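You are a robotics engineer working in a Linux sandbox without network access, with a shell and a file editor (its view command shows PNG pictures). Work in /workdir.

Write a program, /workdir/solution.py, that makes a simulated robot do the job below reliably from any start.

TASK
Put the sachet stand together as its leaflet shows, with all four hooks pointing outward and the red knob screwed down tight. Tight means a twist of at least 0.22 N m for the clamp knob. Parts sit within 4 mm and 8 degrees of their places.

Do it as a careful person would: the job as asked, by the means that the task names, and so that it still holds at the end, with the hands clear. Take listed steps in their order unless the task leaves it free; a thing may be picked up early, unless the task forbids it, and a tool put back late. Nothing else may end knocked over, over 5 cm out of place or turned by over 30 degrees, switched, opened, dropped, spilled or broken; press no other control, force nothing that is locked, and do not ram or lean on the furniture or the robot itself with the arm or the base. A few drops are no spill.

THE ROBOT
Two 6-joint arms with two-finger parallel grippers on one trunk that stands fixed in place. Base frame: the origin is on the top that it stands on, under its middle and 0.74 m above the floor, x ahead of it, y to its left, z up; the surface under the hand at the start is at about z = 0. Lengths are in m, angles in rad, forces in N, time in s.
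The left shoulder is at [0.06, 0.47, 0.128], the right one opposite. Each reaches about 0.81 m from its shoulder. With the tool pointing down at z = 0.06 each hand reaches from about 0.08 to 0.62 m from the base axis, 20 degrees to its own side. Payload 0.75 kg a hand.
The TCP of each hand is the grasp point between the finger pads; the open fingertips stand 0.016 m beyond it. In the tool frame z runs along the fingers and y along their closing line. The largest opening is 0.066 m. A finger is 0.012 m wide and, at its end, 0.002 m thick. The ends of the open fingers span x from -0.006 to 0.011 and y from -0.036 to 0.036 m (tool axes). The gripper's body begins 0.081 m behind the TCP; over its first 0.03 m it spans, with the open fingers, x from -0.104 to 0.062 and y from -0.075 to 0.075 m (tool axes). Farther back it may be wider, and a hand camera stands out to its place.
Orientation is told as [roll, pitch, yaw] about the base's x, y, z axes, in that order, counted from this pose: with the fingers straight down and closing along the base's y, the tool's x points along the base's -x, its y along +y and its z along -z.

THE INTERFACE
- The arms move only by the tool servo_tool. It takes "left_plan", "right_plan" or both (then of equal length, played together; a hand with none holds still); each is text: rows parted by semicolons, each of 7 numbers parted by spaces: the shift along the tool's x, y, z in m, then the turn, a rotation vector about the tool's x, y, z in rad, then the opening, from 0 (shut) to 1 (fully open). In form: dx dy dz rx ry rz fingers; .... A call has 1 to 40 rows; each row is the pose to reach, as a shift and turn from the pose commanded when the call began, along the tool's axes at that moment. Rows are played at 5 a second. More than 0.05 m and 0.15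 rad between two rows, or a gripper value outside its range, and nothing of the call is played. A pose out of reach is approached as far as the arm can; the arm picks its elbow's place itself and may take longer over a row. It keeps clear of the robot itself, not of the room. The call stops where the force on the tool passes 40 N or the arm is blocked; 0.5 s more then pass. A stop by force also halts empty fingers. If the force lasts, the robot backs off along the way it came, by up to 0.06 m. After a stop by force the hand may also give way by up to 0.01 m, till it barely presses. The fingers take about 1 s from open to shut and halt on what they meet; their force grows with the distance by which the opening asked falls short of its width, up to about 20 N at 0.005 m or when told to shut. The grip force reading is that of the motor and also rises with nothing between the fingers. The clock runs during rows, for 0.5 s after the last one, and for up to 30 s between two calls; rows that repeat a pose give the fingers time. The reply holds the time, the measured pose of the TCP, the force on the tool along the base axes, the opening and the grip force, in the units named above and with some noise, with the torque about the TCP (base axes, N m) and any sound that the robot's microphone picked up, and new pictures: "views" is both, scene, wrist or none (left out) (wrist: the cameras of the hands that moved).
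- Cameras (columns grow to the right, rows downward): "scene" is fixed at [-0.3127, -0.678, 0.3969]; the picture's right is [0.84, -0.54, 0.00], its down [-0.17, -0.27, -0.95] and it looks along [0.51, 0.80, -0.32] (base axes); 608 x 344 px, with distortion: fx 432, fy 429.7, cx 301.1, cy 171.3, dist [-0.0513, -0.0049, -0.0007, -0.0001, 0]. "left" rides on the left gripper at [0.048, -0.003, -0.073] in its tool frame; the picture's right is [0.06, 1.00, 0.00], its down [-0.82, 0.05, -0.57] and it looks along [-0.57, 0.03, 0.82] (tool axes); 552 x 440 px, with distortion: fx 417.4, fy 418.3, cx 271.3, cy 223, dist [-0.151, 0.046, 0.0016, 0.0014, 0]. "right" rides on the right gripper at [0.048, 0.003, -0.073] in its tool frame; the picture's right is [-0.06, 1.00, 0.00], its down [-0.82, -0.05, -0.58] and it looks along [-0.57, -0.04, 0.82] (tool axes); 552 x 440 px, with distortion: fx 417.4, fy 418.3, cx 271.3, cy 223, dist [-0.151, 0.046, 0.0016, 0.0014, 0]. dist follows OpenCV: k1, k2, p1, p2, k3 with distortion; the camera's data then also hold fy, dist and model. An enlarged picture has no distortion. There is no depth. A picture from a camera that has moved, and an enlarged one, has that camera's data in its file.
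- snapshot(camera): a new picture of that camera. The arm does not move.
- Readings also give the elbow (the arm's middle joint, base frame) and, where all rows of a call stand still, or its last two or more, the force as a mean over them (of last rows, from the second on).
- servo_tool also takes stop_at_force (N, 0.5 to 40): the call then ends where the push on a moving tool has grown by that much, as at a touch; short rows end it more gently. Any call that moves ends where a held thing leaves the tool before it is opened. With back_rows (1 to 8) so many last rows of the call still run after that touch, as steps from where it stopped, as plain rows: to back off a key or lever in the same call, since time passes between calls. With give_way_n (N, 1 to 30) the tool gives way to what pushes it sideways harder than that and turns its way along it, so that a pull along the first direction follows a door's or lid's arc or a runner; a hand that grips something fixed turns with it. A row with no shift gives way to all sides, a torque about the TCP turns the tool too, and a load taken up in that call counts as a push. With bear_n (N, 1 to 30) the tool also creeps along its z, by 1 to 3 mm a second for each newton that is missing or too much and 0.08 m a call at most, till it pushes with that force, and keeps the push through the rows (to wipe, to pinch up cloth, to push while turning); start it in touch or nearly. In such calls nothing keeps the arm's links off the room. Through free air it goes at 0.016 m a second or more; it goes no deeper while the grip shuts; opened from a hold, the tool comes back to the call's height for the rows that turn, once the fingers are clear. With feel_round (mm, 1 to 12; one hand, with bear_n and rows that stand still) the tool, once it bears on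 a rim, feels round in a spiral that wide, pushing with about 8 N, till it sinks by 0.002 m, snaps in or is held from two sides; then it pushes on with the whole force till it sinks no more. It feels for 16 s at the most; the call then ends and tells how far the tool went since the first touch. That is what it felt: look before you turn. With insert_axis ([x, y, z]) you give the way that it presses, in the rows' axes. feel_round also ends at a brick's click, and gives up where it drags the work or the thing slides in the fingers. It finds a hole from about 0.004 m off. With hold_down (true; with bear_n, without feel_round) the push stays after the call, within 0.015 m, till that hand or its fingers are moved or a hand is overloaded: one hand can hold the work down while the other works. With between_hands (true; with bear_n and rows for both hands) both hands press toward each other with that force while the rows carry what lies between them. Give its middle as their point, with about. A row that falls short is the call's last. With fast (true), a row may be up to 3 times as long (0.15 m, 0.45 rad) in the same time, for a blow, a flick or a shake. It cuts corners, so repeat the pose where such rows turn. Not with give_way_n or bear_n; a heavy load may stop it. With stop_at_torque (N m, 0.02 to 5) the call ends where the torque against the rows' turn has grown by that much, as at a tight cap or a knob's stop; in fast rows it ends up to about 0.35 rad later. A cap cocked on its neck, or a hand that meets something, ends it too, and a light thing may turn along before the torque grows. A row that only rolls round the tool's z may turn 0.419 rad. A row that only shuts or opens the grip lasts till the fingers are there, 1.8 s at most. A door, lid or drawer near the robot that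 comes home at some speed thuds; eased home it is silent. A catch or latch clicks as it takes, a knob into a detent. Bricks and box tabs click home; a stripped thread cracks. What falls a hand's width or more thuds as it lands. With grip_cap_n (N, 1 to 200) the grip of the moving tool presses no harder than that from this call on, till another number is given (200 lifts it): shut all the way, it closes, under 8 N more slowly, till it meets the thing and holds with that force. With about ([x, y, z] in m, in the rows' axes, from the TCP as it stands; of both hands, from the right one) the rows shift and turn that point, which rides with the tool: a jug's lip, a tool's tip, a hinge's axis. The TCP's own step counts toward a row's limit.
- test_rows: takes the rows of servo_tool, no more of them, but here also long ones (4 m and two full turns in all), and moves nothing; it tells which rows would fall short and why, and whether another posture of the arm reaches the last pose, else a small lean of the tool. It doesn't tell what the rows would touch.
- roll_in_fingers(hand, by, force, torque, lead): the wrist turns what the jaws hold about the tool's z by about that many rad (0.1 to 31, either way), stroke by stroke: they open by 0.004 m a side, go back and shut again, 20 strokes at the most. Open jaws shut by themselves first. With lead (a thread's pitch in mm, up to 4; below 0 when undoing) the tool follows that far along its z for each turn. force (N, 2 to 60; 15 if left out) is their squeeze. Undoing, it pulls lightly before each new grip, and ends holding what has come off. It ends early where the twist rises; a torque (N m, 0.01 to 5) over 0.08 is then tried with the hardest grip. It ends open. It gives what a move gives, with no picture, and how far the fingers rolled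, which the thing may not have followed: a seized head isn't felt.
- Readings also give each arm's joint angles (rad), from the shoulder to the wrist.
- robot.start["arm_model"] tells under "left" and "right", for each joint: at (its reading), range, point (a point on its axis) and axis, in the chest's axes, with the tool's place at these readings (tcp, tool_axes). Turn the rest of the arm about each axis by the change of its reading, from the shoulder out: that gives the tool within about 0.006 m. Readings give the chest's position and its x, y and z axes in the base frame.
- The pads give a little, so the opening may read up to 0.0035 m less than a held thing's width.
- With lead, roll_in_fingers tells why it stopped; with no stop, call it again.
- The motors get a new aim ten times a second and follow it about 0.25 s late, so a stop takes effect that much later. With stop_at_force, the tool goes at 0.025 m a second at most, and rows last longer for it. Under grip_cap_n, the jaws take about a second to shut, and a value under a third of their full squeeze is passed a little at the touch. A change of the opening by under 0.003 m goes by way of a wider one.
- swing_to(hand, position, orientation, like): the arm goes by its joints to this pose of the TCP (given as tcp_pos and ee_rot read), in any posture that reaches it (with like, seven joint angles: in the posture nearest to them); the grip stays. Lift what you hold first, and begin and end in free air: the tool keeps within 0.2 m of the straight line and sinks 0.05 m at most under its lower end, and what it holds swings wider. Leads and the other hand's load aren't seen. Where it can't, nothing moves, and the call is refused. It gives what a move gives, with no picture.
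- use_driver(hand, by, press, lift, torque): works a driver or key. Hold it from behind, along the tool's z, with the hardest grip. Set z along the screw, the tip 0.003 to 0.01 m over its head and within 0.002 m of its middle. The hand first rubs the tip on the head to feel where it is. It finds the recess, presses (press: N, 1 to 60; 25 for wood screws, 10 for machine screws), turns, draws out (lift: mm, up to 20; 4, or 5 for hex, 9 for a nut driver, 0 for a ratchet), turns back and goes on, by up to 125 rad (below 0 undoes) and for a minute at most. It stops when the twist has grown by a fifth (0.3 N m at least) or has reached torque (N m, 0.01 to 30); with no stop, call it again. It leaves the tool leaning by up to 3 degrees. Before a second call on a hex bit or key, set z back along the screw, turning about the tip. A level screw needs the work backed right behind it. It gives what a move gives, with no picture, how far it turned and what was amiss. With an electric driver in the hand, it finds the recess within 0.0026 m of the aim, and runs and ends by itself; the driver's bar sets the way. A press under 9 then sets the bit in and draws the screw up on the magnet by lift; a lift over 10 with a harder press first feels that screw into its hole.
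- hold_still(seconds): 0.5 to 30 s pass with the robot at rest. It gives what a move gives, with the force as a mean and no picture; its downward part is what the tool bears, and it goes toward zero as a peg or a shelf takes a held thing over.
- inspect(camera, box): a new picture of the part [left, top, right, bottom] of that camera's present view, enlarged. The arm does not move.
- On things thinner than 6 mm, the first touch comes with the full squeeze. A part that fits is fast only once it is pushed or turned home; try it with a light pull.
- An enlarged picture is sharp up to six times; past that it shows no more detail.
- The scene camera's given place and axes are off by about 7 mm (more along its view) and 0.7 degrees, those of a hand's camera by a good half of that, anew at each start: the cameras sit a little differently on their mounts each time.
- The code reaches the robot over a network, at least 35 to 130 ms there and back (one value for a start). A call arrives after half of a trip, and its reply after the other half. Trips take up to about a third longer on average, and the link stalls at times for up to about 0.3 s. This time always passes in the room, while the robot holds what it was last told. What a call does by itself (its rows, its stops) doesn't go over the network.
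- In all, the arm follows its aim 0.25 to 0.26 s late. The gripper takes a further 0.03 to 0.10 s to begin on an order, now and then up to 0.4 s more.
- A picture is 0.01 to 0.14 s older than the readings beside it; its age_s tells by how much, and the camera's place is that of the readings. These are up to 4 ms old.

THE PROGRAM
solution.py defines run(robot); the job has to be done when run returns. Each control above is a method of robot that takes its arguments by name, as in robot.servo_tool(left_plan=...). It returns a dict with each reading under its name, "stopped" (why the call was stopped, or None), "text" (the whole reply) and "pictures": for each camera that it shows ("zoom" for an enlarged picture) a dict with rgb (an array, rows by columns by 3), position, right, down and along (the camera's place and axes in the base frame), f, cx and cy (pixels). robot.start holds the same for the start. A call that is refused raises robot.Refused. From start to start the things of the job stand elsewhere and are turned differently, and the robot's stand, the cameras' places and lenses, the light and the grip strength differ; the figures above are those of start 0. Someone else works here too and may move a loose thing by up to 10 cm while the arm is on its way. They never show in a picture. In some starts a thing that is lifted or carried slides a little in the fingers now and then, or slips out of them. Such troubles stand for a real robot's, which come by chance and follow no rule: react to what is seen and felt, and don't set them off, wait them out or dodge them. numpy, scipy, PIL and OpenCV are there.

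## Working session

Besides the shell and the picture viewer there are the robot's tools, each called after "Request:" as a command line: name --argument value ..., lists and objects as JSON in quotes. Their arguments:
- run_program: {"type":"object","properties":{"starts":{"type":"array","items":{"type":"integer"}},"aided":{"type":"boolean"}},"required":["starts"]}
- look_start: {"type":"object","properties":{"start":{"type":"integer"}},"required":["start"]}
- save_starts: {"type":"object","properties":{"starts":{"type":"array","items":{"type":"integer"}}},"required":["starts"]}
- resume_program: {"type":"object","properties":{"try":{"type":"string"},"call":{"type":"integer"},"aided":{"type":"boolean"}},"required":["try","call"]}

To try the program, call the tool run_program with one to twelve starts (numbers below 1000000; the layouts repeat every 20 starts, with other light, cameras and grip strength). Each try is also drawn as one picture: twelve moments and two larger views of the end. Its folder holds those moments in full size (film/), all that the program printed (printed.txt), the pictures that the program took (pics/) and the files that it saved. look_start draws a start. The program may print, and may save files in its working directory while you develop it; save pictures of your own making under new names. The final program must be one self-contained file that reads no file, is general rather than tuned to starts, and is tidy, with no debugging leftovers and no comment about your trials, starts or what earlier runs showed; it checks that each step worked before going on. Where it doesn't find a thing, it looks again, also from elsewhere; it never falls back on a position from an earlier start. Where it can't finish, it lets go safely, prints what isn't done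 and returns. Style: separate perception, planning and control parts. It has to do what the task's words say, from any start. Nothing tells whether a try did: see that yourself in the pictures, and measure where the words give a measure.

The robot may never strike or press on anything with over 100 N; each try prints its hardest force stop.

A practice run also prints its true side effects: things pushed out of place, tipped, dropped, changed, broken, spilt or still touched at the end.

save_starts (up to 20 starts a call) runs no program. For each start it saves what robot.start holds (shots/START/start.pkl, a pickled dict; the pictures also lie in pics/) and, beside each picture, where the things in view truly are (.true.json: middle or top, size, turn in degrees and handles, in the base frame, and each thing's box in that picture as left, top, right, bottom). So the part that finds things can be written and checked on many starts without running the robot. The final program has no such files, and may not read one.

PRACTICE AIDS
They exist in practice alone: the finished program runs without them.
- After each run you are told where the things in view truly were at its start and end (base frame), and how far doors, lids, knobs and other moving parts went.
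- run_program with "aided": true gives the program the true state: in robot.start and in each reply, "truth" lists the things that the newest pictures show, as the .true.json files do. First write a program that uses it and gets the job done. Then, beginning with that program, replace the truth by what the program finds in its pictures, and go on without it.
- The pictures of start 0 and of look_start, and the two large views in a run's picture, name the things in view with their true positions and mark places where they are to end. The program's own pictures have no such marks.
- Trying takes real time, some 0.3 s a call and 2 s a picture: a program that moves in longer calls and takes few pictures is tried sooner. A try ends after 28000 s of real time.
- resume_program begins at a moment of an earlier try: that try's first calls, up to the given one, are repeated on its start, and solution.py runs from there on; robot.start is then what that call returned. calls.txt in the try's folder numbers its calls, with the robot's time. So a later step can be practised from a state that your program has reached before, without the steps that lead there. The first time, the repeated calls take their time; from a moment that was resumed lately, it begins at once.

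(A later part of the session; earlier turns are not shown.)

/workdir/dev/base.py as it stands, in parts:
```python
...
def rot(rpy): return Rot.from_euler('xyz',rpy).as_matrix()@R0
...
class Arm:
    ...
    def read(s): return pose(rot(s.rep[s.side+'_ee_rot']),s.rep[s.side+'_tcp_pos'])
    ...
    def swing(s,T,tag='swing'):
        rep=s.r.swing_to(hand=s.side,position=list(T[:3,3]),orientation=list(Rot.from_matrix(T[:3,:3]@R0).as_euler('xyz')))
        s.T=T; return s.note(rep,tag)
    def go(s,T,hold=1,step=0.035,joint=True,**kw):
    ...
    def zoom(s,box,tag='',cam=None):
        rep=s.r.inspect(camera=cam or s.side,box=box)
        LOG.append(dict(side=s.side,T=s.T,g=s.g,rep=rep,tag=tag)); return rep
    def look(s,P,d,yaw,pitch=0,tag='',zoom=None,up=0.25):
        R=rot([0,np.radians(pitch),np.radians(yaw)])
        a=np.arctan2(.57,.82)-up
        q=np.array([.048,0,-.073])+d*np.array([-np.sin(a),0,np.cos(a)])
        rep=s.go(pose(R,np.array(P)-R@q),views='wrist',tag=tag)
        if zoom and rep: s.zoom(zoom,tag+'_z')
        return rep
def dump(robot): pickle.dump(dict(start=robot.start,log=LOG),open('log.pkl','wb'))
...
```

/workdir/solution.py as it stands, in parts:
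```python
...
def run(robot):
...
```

View /workdir/tmp/a.png

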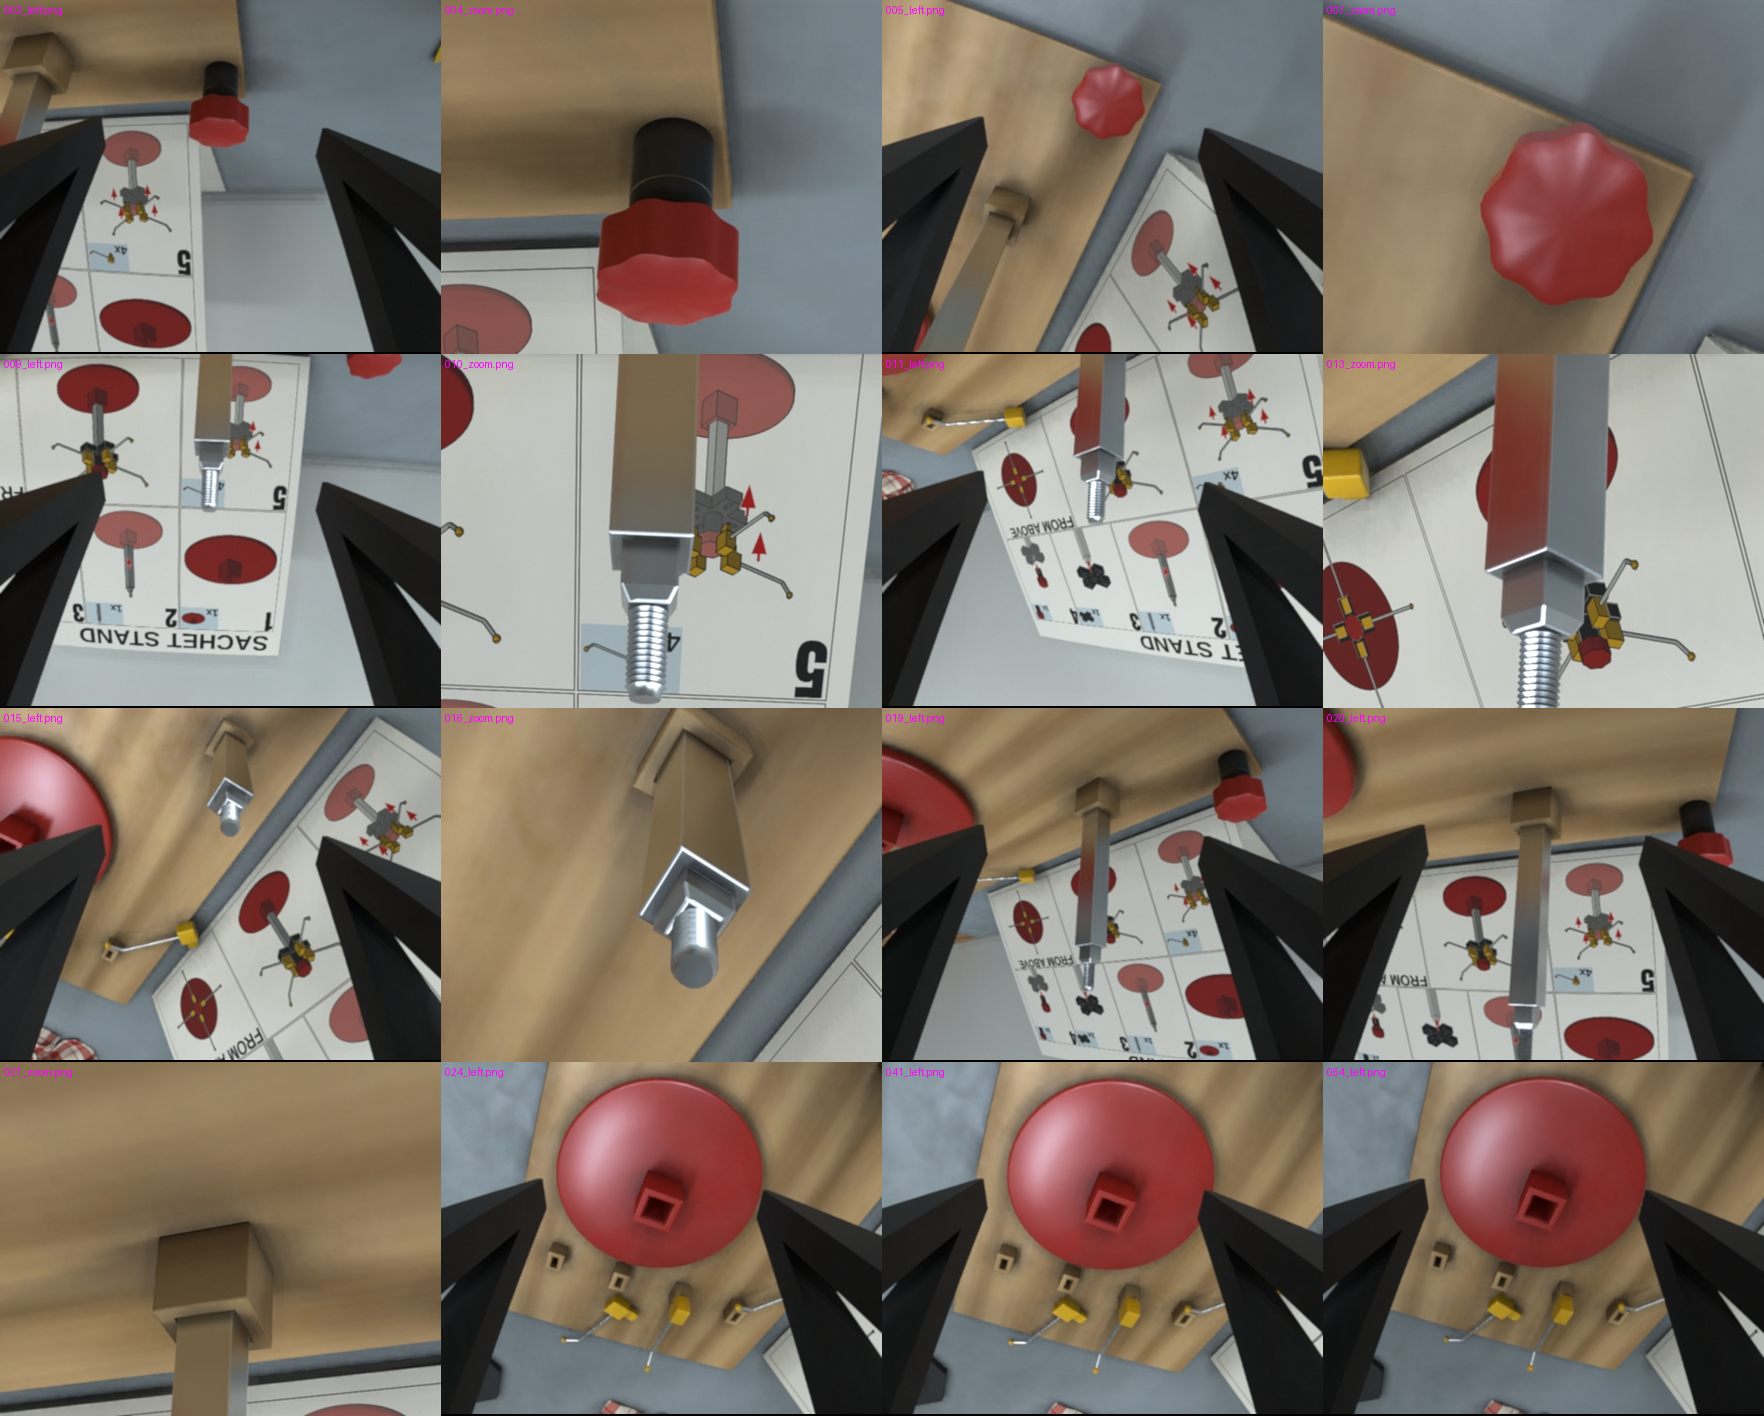

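```bash
cd /workdir
mkdir -p src; cat > src/10_geometry.py <<'EOF'
# ======================================================================================
# Geometry
# ======================================================================================

MM = 1e-3
DEG = np.pi / 180
X, Y, Z = np.eye(3)
DOWN = np.diag([-1.0, 1.0, -1.0])  # tool axes with the fingers straight down


def pose(rotation=np.eye(3), position=(0, 0, 0)):
    frame = np.eye(4)
    frame[:3, :3], frame[:3, 3] = rotation, position
    return frame


def shift(*position):
    return pose(position=np.ravel(position))


def turn(axis, angle):
    """Pure rotation about an axis through the origin."""
    return pose(cv2.Rodrigues(np.asarray(axis, float) * angle)[0])


def inv(frame):
    return pose(frame[:3, :3].T, -frame[:3, :3].T @ frame[:3, 3])


def apply(frame, points):
    return np.asarray(points) @ frame[:3, :3].T + frame[:3, 3]


def twist_of(frame):
    """Shift and rotation vector of a frame, as six numbers."""
    return np.r_[frame[:3, 3], Rotation.from_matrix(frame[:3, :3]).as_rotvec()]


def frame_of(twist):
    return pose(cv2.Rodrigues(np.asarray(twist[3:], float))[0], twist[:3])


def blend(start, end, share):
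    return start @ frame_of(twist_of(inv(start) @ end) * share)


def unit(vector):
    return vector / np.maximum(np.linalg.norm(vector, axis=-1, keepdims=True), 1e-12)


def cross_matrix(v):
    return np.array([[0, -v[2], v[1]], [v[2], 0, -v[0]], [-v[1], v[0], 0]])


def adjoint(frame):
    rotation = frame[:3, :3]
    return np.block([[rotation, cross_matrix(frame[:3, 3]) @ rotation], [np.zeros((3, 3)), rotation]])


def angle_between(a, b):
    return np.arccos(np.clip(unit(a) @ unit(b), -1, 1))


def aligning(a, b):
    """Smallest rotation that takes direction a to direction b."""
    return turn(unit(np.cross(a, b)), angle_between(a, b))


def heading(vector):
    return np.arctan2(vector[1], vector[0])


def wrap(angle, period=2 * np.pi):
    return (angle + period / 2) % period - period / 2


def distance(a, b):
    return np.linalg.norm(a[:3, 3] - b[:3, 3])


def spread(mm, degrees):
    """Standard deviations of a pose; each argument is one number or one per axis."""
    return np.r_[np.broadcast_to(mm, 3) * MM, np.broadcast_to(degrees, 3) * DEG]


EOF
cat > src/00_head.py <<'EOF'
"""Assemble the sachet stand: foot, post, hub, clamp knob and four hooks."""

import itertools

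import cv2
import numpy as np
from scipy.spatial import ConvexHull
from scipy.spatial.transform import Rotation

EOF
cat > src/20_shapes.py <<'EOF'
# ======================================================================================
# Shapes: unions of convex solids, measured in mm
# ======================================================================================

PLAIN, YELLOW, RED, WOOD, METAL = range(5)  # paints, which tell how an outline is recognised


class Solid:
    """Convex hull of some points, with its face planes and its edges."""

    def __init__(self, points, paint=PLAIN, crease=50 * DEG, drawn=True):
        self.points = np.asarray(points, float) * MM
        hull = ConvexHull(self.points)
        self.planes = np.unique(hull.equations.round(7), axis=0)
        self.centre = self.points.mean(0)
        self.radius = np.linalg.norm(self.points - self.centre, axis=1).max()
        self.edges = []  # end, end, normal, normal, is a crease, paint
        for face, (corners, neighbours) in enumerate(zip(hull.simplices, hull.neighbors)):
            for k, other in enumerate(neighbours):
                n, m = hull.equations[face, :3], hull.equations[other, :3]
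                if drawn and other > face and n @ m < 1 - 1e-6:
                    self.edges.append((*np.delete(corners, k), n, m, n @ m < np.cos(crease), paint))

    def gap(self, points):
        """Lower bound of the distance from points to the solid; negative inside."""
        return (points @ self.planes[:, :3].T + self.planes[:, 3]).max(1)

    def hides(self, eye, points, margin):
        """Which points lie behind the solid, grown by margin, when seen from eye."""
        rays = points - eye
        lengths = np.linalg.norm(rays, axis=1)
        miss = np.linalg.norm(np.cross(rays, self.centre - eye), axis=1) / lengths
        hidden = miss < self.radius + 3 * abs(margin)
        slope = rays[hidden] @ self.planes[:, :3].T
        slope[np.abs(slope) < 1e-12] = 1e-12
        crossing = (margin - self.planes[:, :3] @ eye - self.planes[:, 3]) / slope
        enter = np.where(slope < 0, crossing, 0).max(1)
        leave = np.where(slope > 0, crossing, np.inf).min(1)
        hidden[hidden] = (enter < leave) & (enter < 1 - 0.3 * MM / lengths[hidden])
        return hidden


class Rim:
    """Closed line on a flat face, such as the mouth of a hole."""

    def __init__(self, points, normal=Z):
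        self.points = np.asarray(points, float) * MM
        count = len(self.points)
        self.edges = [(k, (k + 1) % count, normal, normal, True, PLAIN) for k in range(count)]


class Shape:
    def __init__(self, solids, rims=()):
        self.solids = solids
        pieces = [*solids, *rims]
        self.points = np.vstack([piece.points for piece in pieces])
        first = np.cumsum([0] + [len(piece.points) for piece in pieces])
        rows = [(first[k] + e[0], first[k] + e[1], *e[2:], k) for k, piece in enumerate(pieces) for e in piece.edges]
        self.tail, self.head, self.left, self.right, self.crease, self.paint, self.owner = map(np.array, zip(*rows))


def rectangle(length, width, z, x=0.0, y=0.0):
    return [(x + i * length / 2, y + j * width / 2, z) for i, j in ((1, 1), (-1, 1), (-1, -1), (1, -1))]


def circle(radius, z, sides=24):
    angles = np.arange(sides) * 2 * np.pi / sides
    return [(radius * np.cos(a), radius * np.sin(a), z) for a in angles]


def box(length, width, bottom, top, x=0.0, y=0.0):
    return rectangle(length, width, bottom, x, y) + rectangle(length, width, top, x, y)


def bevelled_box(length, width, bottom, top, bevel):
    cut = 2 * bevel
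    return (box(length, width - cut, bottom + bevel, top - bevel) + box(length - cut, width, bottom + bevel, top - bevel)
            + box(length - cut, width - cut, bottom, top))


def rod(start, end, radius):
    tilt = aligning(Z, np.subtract(end, start))
    ring = apply(tilt, circle(radius, 0, 12))
    return np.vstack([ring + start, ring + end])


def ball(centre, radius):
    rings = [circle(radius * np.cos(a), radius * np.sin(a), 12) for a in np.linspace(-75, 75, 6) * DEG]
    return np.vstack(rings) + centre


EOF
cat > src/40_vision.py <<'EOF'
# ======================================================================================
# Perception: fitting shapes to the edges in pictures
# ======================================================================================


class Body:
    """A rigid thing with a pose; one without a shape is a camera."""

    def __init__(self, shape, frame, name="", margin=0.0):
        self.shape, self.frame, self.name, self.margin = shape, frame, name, margin


class View:
    """One picture, with its lens and the colour maps that the edge search reads."""

    def __init__(self, picture, camera, white=None):
        self.camera = camera
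        self.rgb = picture["rgb"]
        self.size = np.array(self.rgb.shape[1::-1])
        self.focal = np.array([picture["f"], picture.get("fy", picture["f"])])
        self.centre = np.array([picture["cx"], picture["cy"]])
        self.dist = np.asarray(picture.get("dist", np.zeros(5)), float)
        colour = cv2.GaussianBlur(self.rgb.astype(np.float32), (0, 0), 0.7) / np.float32(1 if white is None else white)
        r, g, b = np.moveaxis(colour, 2, 0)
        total = r + g + b + 30
        yellow = np.clip(((g - b) - 0.6 * np.abs(r - g)) / total * 6 - 0.25, 0, 1)
        red = np.clip(((r - g) - np.maximum(g - b, 0)) / total * 6 - 0.2, 0, 1)
        wood = np.clip((r - b) / total * 8 - 0.3, 0, 1)
        self.shade = np.sqrt(colour / 255 + 0.01)
        self.tint = np.dstack([yellow, red, wood]).astype(np.float32)

    def project(self, points):
        """Pixels of points that are given in the camera's axes."""
        x, y = (points[:, :2] / np.maximum(points[:, 2:], 1e-3)).T
        k1, k2, p1, p2, _ = self.dist
        r2 = np.minimum(x * x + y * y, 1.5)
        scale = 1 + k1 * r2 + k2 * r2 * r2
        bent = np.c_[x * scale + 2 * p1 * x * y + p2 * (r2 + 2 * x * x), y * scale + 2 * p2 * x * y + p1 * (r2 + 2 * y * y)]
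        return bent * self.focal + self.centre

    def pixels(self, points):
        return self.project(apply(inv(self.camera.frame), np.atleast_2d(points)))

    def on_level(self, pixels, height):
        """Points at this height that the pixels show."""
        matrix = np.array([[self.focal[0], 0, self.centre[0]], [0, self.focal[1], self.centre[1]], [0, 0, 1]])
        flat = cv2.undistortPoints(np.reshape(pixels, (-1, 1, 2)).astype(float), matrix, self.dist)[:, 0]
        rays = np.c_[flat, np.ones(len(flat))] @ self.camera.frame[:3, :3].T
        eye = self.camera.frame[:3, 3]
        return eye + rays * (height - eye[2]) / np.minimum(rays[:, 2:], -1e-3)

    def contains(self, pixels, border=3):
        return ((pixels >= border) & (pixels <= self.size - 1 - border)).all(-1)


def unhidden(eye, points, blockers):
    free = np.ones(len(points), bool)
    for body in blockers:
        back = inv(body.frame)
        local_eye, local = apply(back, eye), apply(back, points)
        for solid in body.shape.solids:
            free[free] = ~solid.hides(local_eye, local[free], body.margin)
    return free


class Outline:
    """Sample points on the edges of a body that a view should show."""

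    def __init__(self, view, body, blockers=(), step=5.0):
        shape = body.shape
        to_camera = inv(view.camera.frame) @ body.frame
        eye = inv(to_camera)[:3, 3]
        tail, head = shape.points[shape.tail], shape.points[shape.head]
        sight = unit(eye - (tail + head) / 2)
        left, right = (shape.left * sight).sum(1), (shape.right * sight).sum(1)
        border = left * right < 0
        edges = np.flatnonzero(border | (shape.crease & (left > 0.05) & (right > 0.05)))
        depth = np.minimum(apply(to_camera, tail[edges])[:, 2], apply(to_camera, head[edges])[:, 2])
        across = np.linalg.norm(np.cross(head[edges] - tail[edges], sight[edges]), axis=1)
        steps = np.minimum(across * view.focal[0] / np.maximum(depth, 0.04) / step, 250)
        counts = np.diff(np.floor(np.r_[0.5, 0.5 + np.cumsum(steps)])).astype(int)
        edge = np.repeat(edges, counts)
        rank = np.arange(len(edge)) - np.repeat(np.cumsum(counts) - counts, counts)
        share = ((rank + 0.5) / np.repeat(counts, counts))[:, None]
        points = tail[edge] * (1 - share) + head[edge] * share
        seen = apply(to_camera, points)
        keep = (seen[:, 2] > 0.015) & view.contains(view.project(seen))
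        for k, solid in enumerate(shape.solids):
            test = keep & (shape.owner[edge] != k)
            buried = (solid.gap(points[test]) < 0.05 * MM) & (shape.owner[edge[test]] < len(shape.solids))
            keep[test] = ~(buried | solid.hides(eye, points[test], 0.0))
        others = [other for other in blockers if other is not body]
        keep[keep] = unhidden(view.camera.frame[:3, 3], apply(body.frame, points[keep]), others)
        self.view, self.body = view, body
        self.edge, self.share, self.points = edge[keep], share[keep], points[keep]
        self.paint = np.where(border[self.edge], shape.paint[self.edge], PLAIN)
        self.pixels = view.project(seen[keep])

        def moved(direction):
            return view.project(apply(to_camera, self.points + 0.1 * MM * unit(direction))) - self.pixels

        self.along = unit(moved(head[self.edge] - tail[self.edge]))
        self.normals = self.along[:, ::-1] * (1, -1)
        outward = (moved(shape.left[self.edge] + shape.right[self.edge]) * self.normals).sum(1)
        self.normals[outward < 0] *= -1

    def contrast(self, reach):
        """Strength of an edge at each whole-pixel offset along each normal."""
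        offsets = np.arange(-reach - 1, reach + 2)

        def slopes(image):
            total = 0
            for side in (-1.5, 0, 1.5):
                at = (self.pixels + side * self.along)[:, None] + offsets[:, None] * self.normals[:, None]
                total = total + cv2.remap(image, at.astype(np.float32), None, cv2.INTER_LINEAR,
                                          borderMode=cv2.BORDER_REPLICATE)
            return (total[:, :-2] - total[:, 2:]) / 3

        strength = np.linalg.norm(slopes(self.view.shade), axis=2)
        tint = slopes(self.view.tint)
        for paint in (YELLOW, RED, WOOD):
            rows = self.paint == paint
            falling = cv2.blur(tint[rows, :, paint - 1], (3, 1)) if rows.any() else 0
            strength[rows] *= 0.35 + np.clip(falling * 6, -0.3, 1.5)
        return strength

    def match(self, reach):
        """Find the picture's edge near each sample; sets found (pixels) and trust (0 to 1)."""
        self.found, self.trust = self.pixels, np.zeros(len(self.pixels))
        if len(self.pixels):
            strength = self.contrast(reach + 1)
            before, middle, after = strength[:, :-2], strength[:, 1:-1], strength[:, 2:]
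            offsets = np.arange(-reach, reach + 1)
            merit = np.sqrt(middle) * ((middle >= before) & (middle > after)) * np.exp(-(offsets / (reach + 1.0)) ** 2)
            best = np.arange(len(merit)), merit.argmax(1)
            a, b, c = before[best], middle[best], after[best]
            offset = offsets[best[1]] + np.clip(0.5 * (c - a) / np.maximum(2 * b - a - c, 1e-6), -0.5, 0.5)
            self.found = self.pixels + offset[:, None] * self.normals
            self.trust = np.clip((b - 0.012) / 0.04, 0, 1) * (merit[best] > 0)
        return self

    def misfit(self):
        """Distances in pixels to the found edges, and their change with the body's and the camera's pose."""
        to_camera = inv(self.view.camera.frame) @ self.body.frame
        seen = apply(to_camera, self.points)
        errors = ((self.view.project(seen) - self.found) * self.normals).sum(1)
        scaled = self.normals * self.view.focal / seen[:, 2:]
        pull = np.c_[scaled, -(scaled * seen[:, :2]).sum(1) / seen[:, 2]]
        local = pull @ to_camera[:3, :3]
        return errors, np.c_[local, np.cross(self.points, local)], -np.c_[pull, np.cross(seen, pull)]

    def support(self):
        """Share of the samples that lie on an edge of the picture."""
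        return float(np.mean(self.trust * (np.abs(self.misfit()[0]) < 1.5))) if len(self.trust) >= 8 else 0.0


class Tie:
    """Expected pose of a body, in the axes of an anchor body or of the base, and how sure it is."""

    def __init__(self, body, sigma, anchor=None, frame=None):
        self.body, self.sigma, self.anchor = body, sigma, anchor
        self.frame = self.present() if frame is None else frame

    def present(self):
        return self.body.frame if self.anchor is None else inv(self.anchor.frame) @ self.body.frame

    def misfit(self):
        errors = twist_of(inv(self.frame) @ self.present()) / self.sigma
        return errors, np.diag(1 / self.sigma), -adjoint(inv(self.present())) / self.sigma[:, None]


def fit(sights, ties, blockers=(), reaches=(8, 5, 3, 2), step=5.0):
    """Move the tied bodies and cameras until each (view, body) in sights lies on the picture's edges.

    Returns the support of each sight.
    """
    free = list({id(tie.body): tie.body for tie in ties}.values())
    column = {id(body): 6 * k for k, body in enumerate(free)}
    for reach in reaches:
        outlines = [Outline(view, body, blockers, step).match(reach) for view, body in sights]
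        for scale in (0.5 * reach, 0.35 * reach, 0.25 * reach):
            terms = [(*tie.misfit(), tie.body, tie.anchor, np.ones(6)) for tie in ties]
            for outline in outlines:
                errors, by_body, by_camera = outline.misfit()
                weights = outline.trust / (1 + (errors / scale) ** 2) ** 2 / (2 * scale) ** 2
                terms.append((errors, by_body, by_camera, outline.body, outline.view.camera, weights))
            normal, gradient = np.zeros((6 * len(free),) * 2), np.zeros(6 * len(free))
            for errors, by_first, by_second, first, second, weights in terms:
                jacobian = np.zeros((len(errors), len(gradient)))
                for body, block in ((first, by_first), (second, by_second)):
                    if id(body) in column:
                        jacobian[:, column[id(body)]:column[id(body)] + 6] = block
                normal += jacobian.T @ (jacobian * weights[:, None])
                gradient += jacobian.T @ (errors * weights)
            for body, change in zip(free, np.linalg.solve(normal, -gradient).reshape(-1, 6)):
                body.frame = body.frame @ frame_of(change)
    return [outline.support() for outline in outlines]


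EOF
cat > dev/lib.py <<'EOF'
import glob,pickle,sys,os,json,time
_files=sorted(glob.glob('/workdir/src/[0-9]*.py'))
for _f in _files: exec(compile(open(_f).read(),_f,'exec'))
np.set_printoptions(precision=4,suppress=True,linewidth=190)
from PIL import Image
def campose(p):
    R=np.array([p['right'],p['down'],p['along']]).T; u,_,v=np.linalg.svd(R); return pose(u@v,p['position'])
def draw(view,bodies,blockers=(),scale=2,reach=2,label=''):
    im=cv2.resize(view.rgb,None,fx=scale,fy=scale,interpolation=cv2.INTER_CUBIC)
    for b in bodies:
        o=Outline(view,b,blockers,4).match(reach)
        if not len(o.pixels): continue
        e=np.abs(o.misfit()[0])
        for p,t,ee in zip(o.pixels,o.trust,e):
            c=(0,255,0) if t>.5 and ee<1 else (0,200,255) if t>.3 and ee<2 else (255,0,255)
            cv2.circle(im,tuple((((p+.5)*scale-.5)*8).astype(int)),8 if scale>1 else 6,c,-1,cv2.LINE_AA,3)
    cv2.putText(im,label,(4,14),0,.45,(255,0,255),1,cv2.LINE_AA)
    return im
def sheet(ims,out,cols=3):
    h=max(i.shape[0] for i in ims);w=max(i.shape[1] for i in ims);cols=min(cols,len(ims))
    W=np.zeros((h*((len(ims)+cols-1)//cols),w*cols,3),np.uint8)
    for k,i in enumerate(ims): W[k//cols*h:k//cols*h+i.shape[0],k%cols*w:k%cols*w+i.shape[1]]=i
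    Image.fromarray(W).save(out)
def tw(T): t=twist_of(T); return np.r_[t[:3]*1e3,t[3:]/DEG].round(2)
EOF
python3 -c "
exec(open('dev/lib.py').read())
d=pickle.load(open('runs/004_start10/log.pkl','rb'))
L=[e for e in d['log'] if e['tag']=='fingers']
for e in L: print(e['rep']['right_opening'])
ims=[]
for k in (0,2,3,4):
    im=L[k]['rep']['pictures']['right']['rgb']
    im=(np.clip((im/255.)**0.5,0,1)*255).astype(np.uint8)
    im=cv2.resize(im,None,fx=1.6,fy=1.6,interpolation=cv2.INTER_CUBIC)
    for x in range(0,552,50): cv2.putText(im,str(x),(int(x*1.6),12),0,.4,(255,0,255)); cv2.line(im,(int(x*1.6),0),(int(x*1.6),20),(255,0,255))
    for x in range(0,440,50): cv2.putText(im,str(x),(0,int(x*1.6)),0,.4,(255,0,255)); cv2.line(im,(0,int(x*1.6)),(20,int(x*1.6)),(255,0,255))
    ims.append(im)
sheet(ims,'tmp/a.png',2)
"
```

```text
0.0662
0.0458
0.0261
0.0131
0.0
```

View /workdir/tmp/a.png

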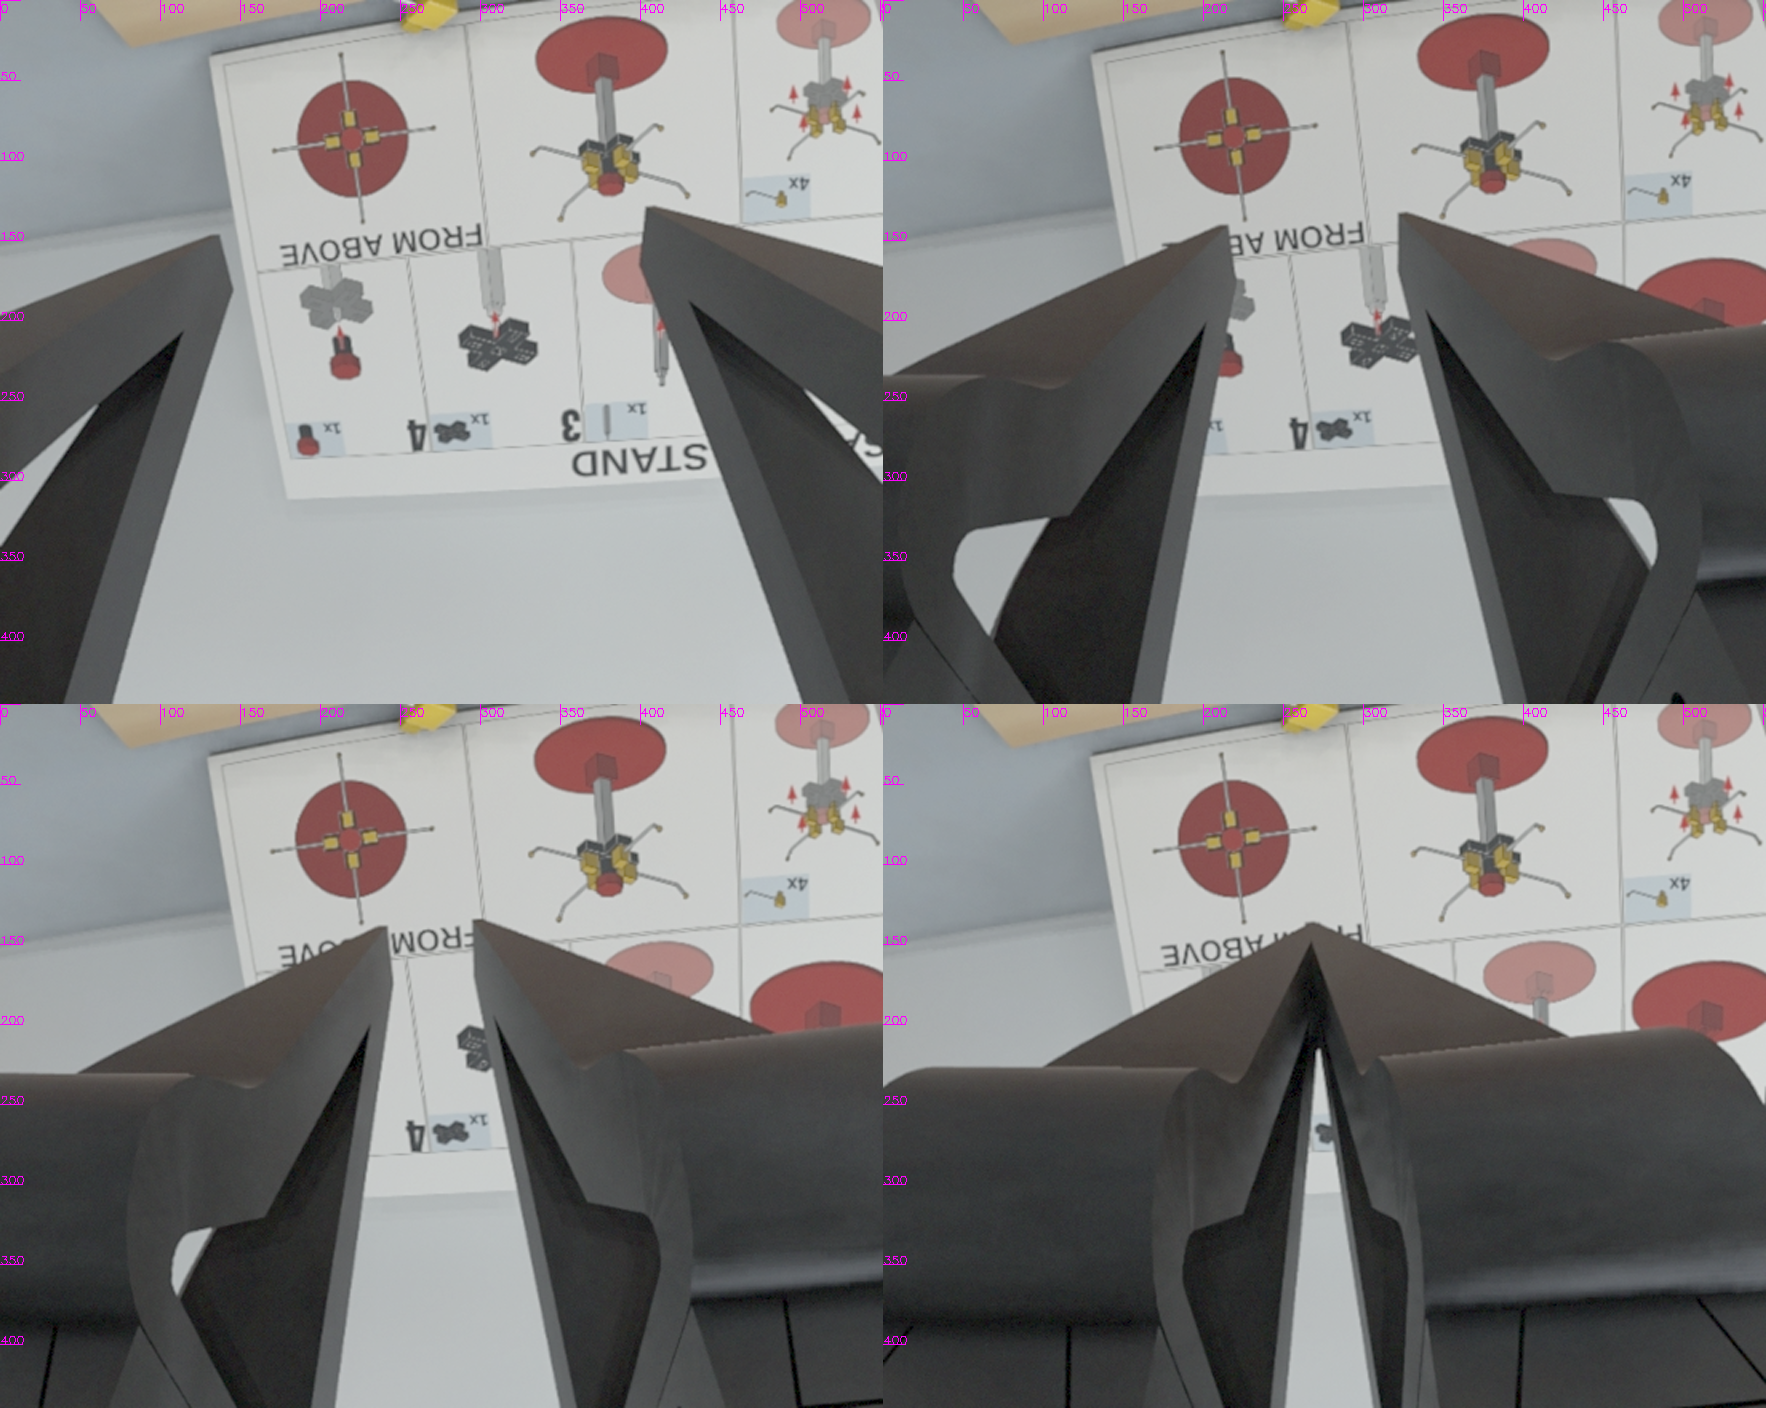

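```bash
cd /workdir; cat > dev/tri.py <<'EOF'
exec(open('dev/lib.py').read())
from scipy.optimize import least_squares
d=pickle.load(open('runs/004_start10/log.pkl','rb'))
L=[e for e in d['log'] if e['tag']=='fingers']
r=L[0]['rep']; p=r['pictures']['right']
T=pose(Rotation.from_euler('xyz',r['right_ee_rot']).as_matrix()@DOWN,r['right_tcp_pos'])
C=inv(T)@campose(p); print(C)
v=View(p,Body(None,C))
off={66.2:(0,0),26.1:(883,0),13.1:(0,704),0:(883,704)}
pts={'tip_in':{66.2:[(219,235),(647,207)],26.1:[(1228,226),(1399,213)],13.1:[(386,927),(474,920)]},
'tip_out':{66.2:[(209,237),(656,207)],26.1:[(1220,226),(1407,213)],13.1:[(378,927),(483,920)],0:[(1308,923),(1320,923)]},
'far':{66.2:[(232,290),(641,263)],26.1:[(1235,282),(1399,270)],13.1:[(392,985),(475,976)]},
'apex':{66.2:[(182,333),(690,301)],26.1:[(1205,323),(1427,310)],13.1:[(370,1024),(495,1018)]},
'knee':{26.1:[(1070,515),(1553,492)],13.1:[(266,1216),(586,1204)],0:[(1243,1213),(1372,1208)]},
'dip':{26.1:[(1060,388),(1555,361)],13.1:[(255,1088),(582,1070)],0:[(1235,1083),(1362,1075)]},
'hump':{26.1:[(985,376),(1612,341)],13.1:[(185,1074),(625,1051)],0:[(1195,1070),(1385,1056)]},
}
def res(x):
    v.camera.frame=shift(0,x[0]*MM,0)@C
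    out=[]
    for k,(n,o) in enumerate(pts.items()):
        P=x[1+3*k:4+3*k]
        for op,pp in o.items():
            for s,q in zip((-1,1),pp):
                out+=list(v.pixels(np.array([P[0],s*(P[1]+op/2),P[2]])*MM)[0]-((np.array(q)-off[op]+.5)/1.6-.5))
    return out
s=least_squares(res,np.r_[0,np.tile([5,1,0],len(pts))])
print(s.x[0],np.std(s.fun))
for k,n in enumerate(pts): print(n,s.x[1+3*k:4+3*k].round(1))
EOF
python3 dev/tri.py
cat dev/base.py > solution.py; cat >> solution.py <<'EOF'
def run(robot):
    t0=time.time()
    L=Arm(robot,'left'); R=Arm(robot,'right')
    def tool(z,x):
        z=np.array(z,float);z/=np.linalg.norm(z);x=np.array(x,float);x-=z*(x@z);x/=np.linalg.norm(x)
        return np.array([x,np.cross(z,x),z]).T
    try:
        R.swing(pose(rot([0,0,0]),[0.25,-0.3,0.25]))
        L.swing(pose(rot([0,0,0]),[0.25,0.3,0.25]))
        H=np.array([0.25,-0.03,0.27])
        Rr=tool([0,1,-1],[0,-1,-1]); Rl=tool([0,-1,-1],[-1,0,0])
        R.go(pose(Rr,H+[-0.025,0,0]-Rr[:,2]*0.012),g=0.06,hold=5,tag='giver')
        for dist in (0.2,0.12,0.07,0.04,0.02,0.0):
            L.go(pose(Rl,H-Rl[:,2]*(dist+0.012)),g=0.55 if dist<0.1 else 1,views='both' if dist==0 else 'wrist',tag='taker%.2f'%dist)
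        L.zoom([200,20,400,140],cam='scene')
        L.go(pose(Rl,H-Rl[:,2]*0.15))
        R.go(pose(rot([0,0,np.pi/2]),[0.2,-0.1,0.22]),g=0.3)
        L.look([0.2,-0.1,0.25],0.27,-90,-50,'sideview',[171,20,371,200])
        R.go(pose(rot([0,0,0]),[0.2,-0.1,0.22]),g=0.3)
        L.look([0.2,-0.1,0.25],0.27,-90,-50,'sideview',[171,20,371,200])
        L.look([0.2,-0.1,0.30],0.36,-90,-50,'sideview')
    finally:
        dump(robot); print('time',time.time()-t0)
EOF
```

```text
[[-0.0604 -0.8166 -0.574   0.0473]
 [ 0.9982 -0.05   -0.0339  0.0037]
 [-0.001  -0.575   0.8181 -0.073 ]
 [ 0.      0.      0.      1.    ]]
-0.7793965035607636 1.517726157261938
tip_in [ 6.5  0.1 21.7]
tip_out [ 7.1  1.1 20.1]
far [-3.1  0.1 21.2]
apex [0.3 1.9 3.4]
knee [ 11.2   4.8 -40.2]
dip [ 19.8   4.6 -35.8]
hump [ 25.7   5.6 -42.2]
```

Request:
run_program --starts '[13]' --aided true

```text
start 13: the program ran to its end; ended at 28 s after 18 calls; force stops 0; side effects: none; picture: runs/006_start13/film.png
truly, at the start (base frame, m): stand foot middle [0.214, -0.035, 0.033], turned -90.0 degrees; square post middle [0.344, 0.095, 0.092], turned -90.0 degrees; cross hub middle [0.138, 0.155, 0.017], turned -157.0 degrees; display hook middle [0.139, -0.28, 0.011], turned 80.0 degrees; display hook middle [0.05, -0.165, 0.007], turned 119.0 degrees; display hook middle [0.4, -0.057, 0.016], turned -34.0 degrees; display hook middle [0.349, -0.218, 0.029], turned -90.0 degrees; clamp knob middle [0.371, 0.14, 0.033], turned 106.0 degrees; stand kit board middle [0.259, -0.035, 0.017], turned -90.0 degrees; stand leaflet middle [0.529, -0.035, 0.133], turned -90.0 degrees; red dishcloth middle [0.348, -0.514, 0.019]
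truly, at the end (base frame, m): stand foot middle [0.214, -0.035, 0.033], turned -90.0 degrees; square post middle [0.344, 0.095, 0.092], turned -90.0 degrees; cross hub middle [0.138, 0.155, 0.017], turned -157.0 degrees; display hook middle [0.139, -0.28, 0.011], turned 80.0 degrees; display hook middle [0.05, -0.165, 0.007], turned 119.0 degrees; display hook middle [0.4, -0.057, 0.016], turned -34.0 degrees; display hook middle [0.349, -0.218, 0.029], turned -90.0 degrees; clamp knob middle [0.371, 0.14, 0.033], turned 106.0 degrees; stand kit board middle [0.259, -0.035, 0.017], turned -90.0 degrees; stand leaflet middle [0.529, -0.035, 0.133], turned -90.0 degrees
r swing err [ 2.3  1.2 -4.7] dq [-2 24 -5 -2  5 -4] F [5.9, 4.6, 3.9] [-0.1, 0.17, 0.0] op 0.0658  
l swing err [ 1.4 -2.8 -5.1] dq [ 5 28 -5  0  5  3] F [5.9, -5.5, 5.0] [0.13, 0.22, 0.01] op 0.066  
r giver err [-0.6 -3.5 -8. ] dq [-2  2 15 -6  8  5] F [-2.7, -6.8, -3.5] [-0.24, 0.07, 0.09] op 0.0046  
l taker0.20 err [-0.1  3.  -6.7] dq [-5 -1 17  2 10 -7] F [-5.2, 6.6, -8.9] [0.25, 0.03, -0.08] op 0.066  
l taker0.12 err [ 1.1  1.3 -1.1] dq [ -7   3   0   6   7 -10] F [1.6, -0.1, 6.0] [0.14, 0.14, -0.13] op 0.066  
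l taker0.07 err [ 1.8 -0.6 -0.9] dq [ -5   8  -8   6   8 -10] F [1.5, -1.0, 4.3] [0.15, 0.16, -0.11] op 0.0361  
l taker0.04 err [1.  0.4 0.8] dq [-4  3 -8  4 11 -9] F [1.6, -0.9, 4.0] [0.14, 0.14, -0.15] op 0.0361  
l taker0.02 err [ 2.   1.1 -1.2] dq [ -7   4  -4   6  10 -10] F [1.8, -0.8, 4.4] [0.14, 0.19, -0.12] op 0.0361  
l taker0.00 err [2.2 3.5 0.4] dq [-9 -6  6  5  6 -9] F [0.5, 4.4, 6.6] [0.06, 0.21, -0.21] op 0.0354  
l  err [  5.8  -7.9 -19.3] dq [ 3 44  1 -3  1  1] F [-0.9, -1.6, -6.0] [-0.14, -0.17, 0.16] op 0.0361  
r  err [ 0.6 -2.4 -4.1] dq [ -5  -2  19   2 -10  -8] F [-3.0, -9.6, -4.2] [0.23, 0.0, 0.04] op 0.0198  
l sideview err [  4.  -4. -13.] dq [-1 31 -3 -7  7  9] F [5.9, -8.4, 5.2] [0.24, 0.06, -0.1] op 0.0361  
r  err [-0.2 -1.7 -4.6] dq [-1  4 12  0 -3 -5] F [-0.8, -4.4, -1.3] [0.0, -0.05, 0.03] op 0.0198  
l sideview err [  3.5  -3.8 -13.5] dq [-1 30  0 -7  7  9] F [3.9, -5.8, 3.8] [0.16, 0.04, -0.1] op 0.0361  
l sideview err [  1.8  -6.8 -16.2] dq [ 18  22  23 -16 -13  14] F [-0.7, -1.3, -6.6] [-0.2, -0.06, 0.13] op 0.0361  
time 19.719761610031128
```

```bash
cd /workdir; D=$(ls -d runs/*start13 | tail -1); python3 -c "
exec(open('dev/lib.py').read())
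fs=sorted(glob.glob('$D/pics/*.png'))[3:]
ims=[(np.clip((np.array(Image.open(f))[:,:,:3]/255.)**0.6,0,1)*255).astype(np.uint8) for f in fs]
print(fs);sheet([cv2.resize(i,None,fx=.8,fy=.8,interpolation=cv2.INTER_AREA) for i in ims[2:]],'tmp/a.png',4)"
```

```text
['runs/006_start13/pics/005_left.png', 'runs/006_start13/pics/006_left.png', 'runs/006_start13/pics/007_left.png', 'runs/006_start13/pics/008_left.png', 'runs/006_start13/pics/010_left.png', 'runs/006_start13/pics/011_left.png', 'runs/006_start13/pics/011_scene.png', 'runs/006_start13/pics/012_zoom.png', 'runs/006_start13/pics/015_left.png', 'runs/006_start13/pics/017_zoom.png', 'runs/006_start13/pics/019_left.png', 'runs/006_start13/pics/020_zoom.png', 'runs/006_start13/pics/021_left.png']
```

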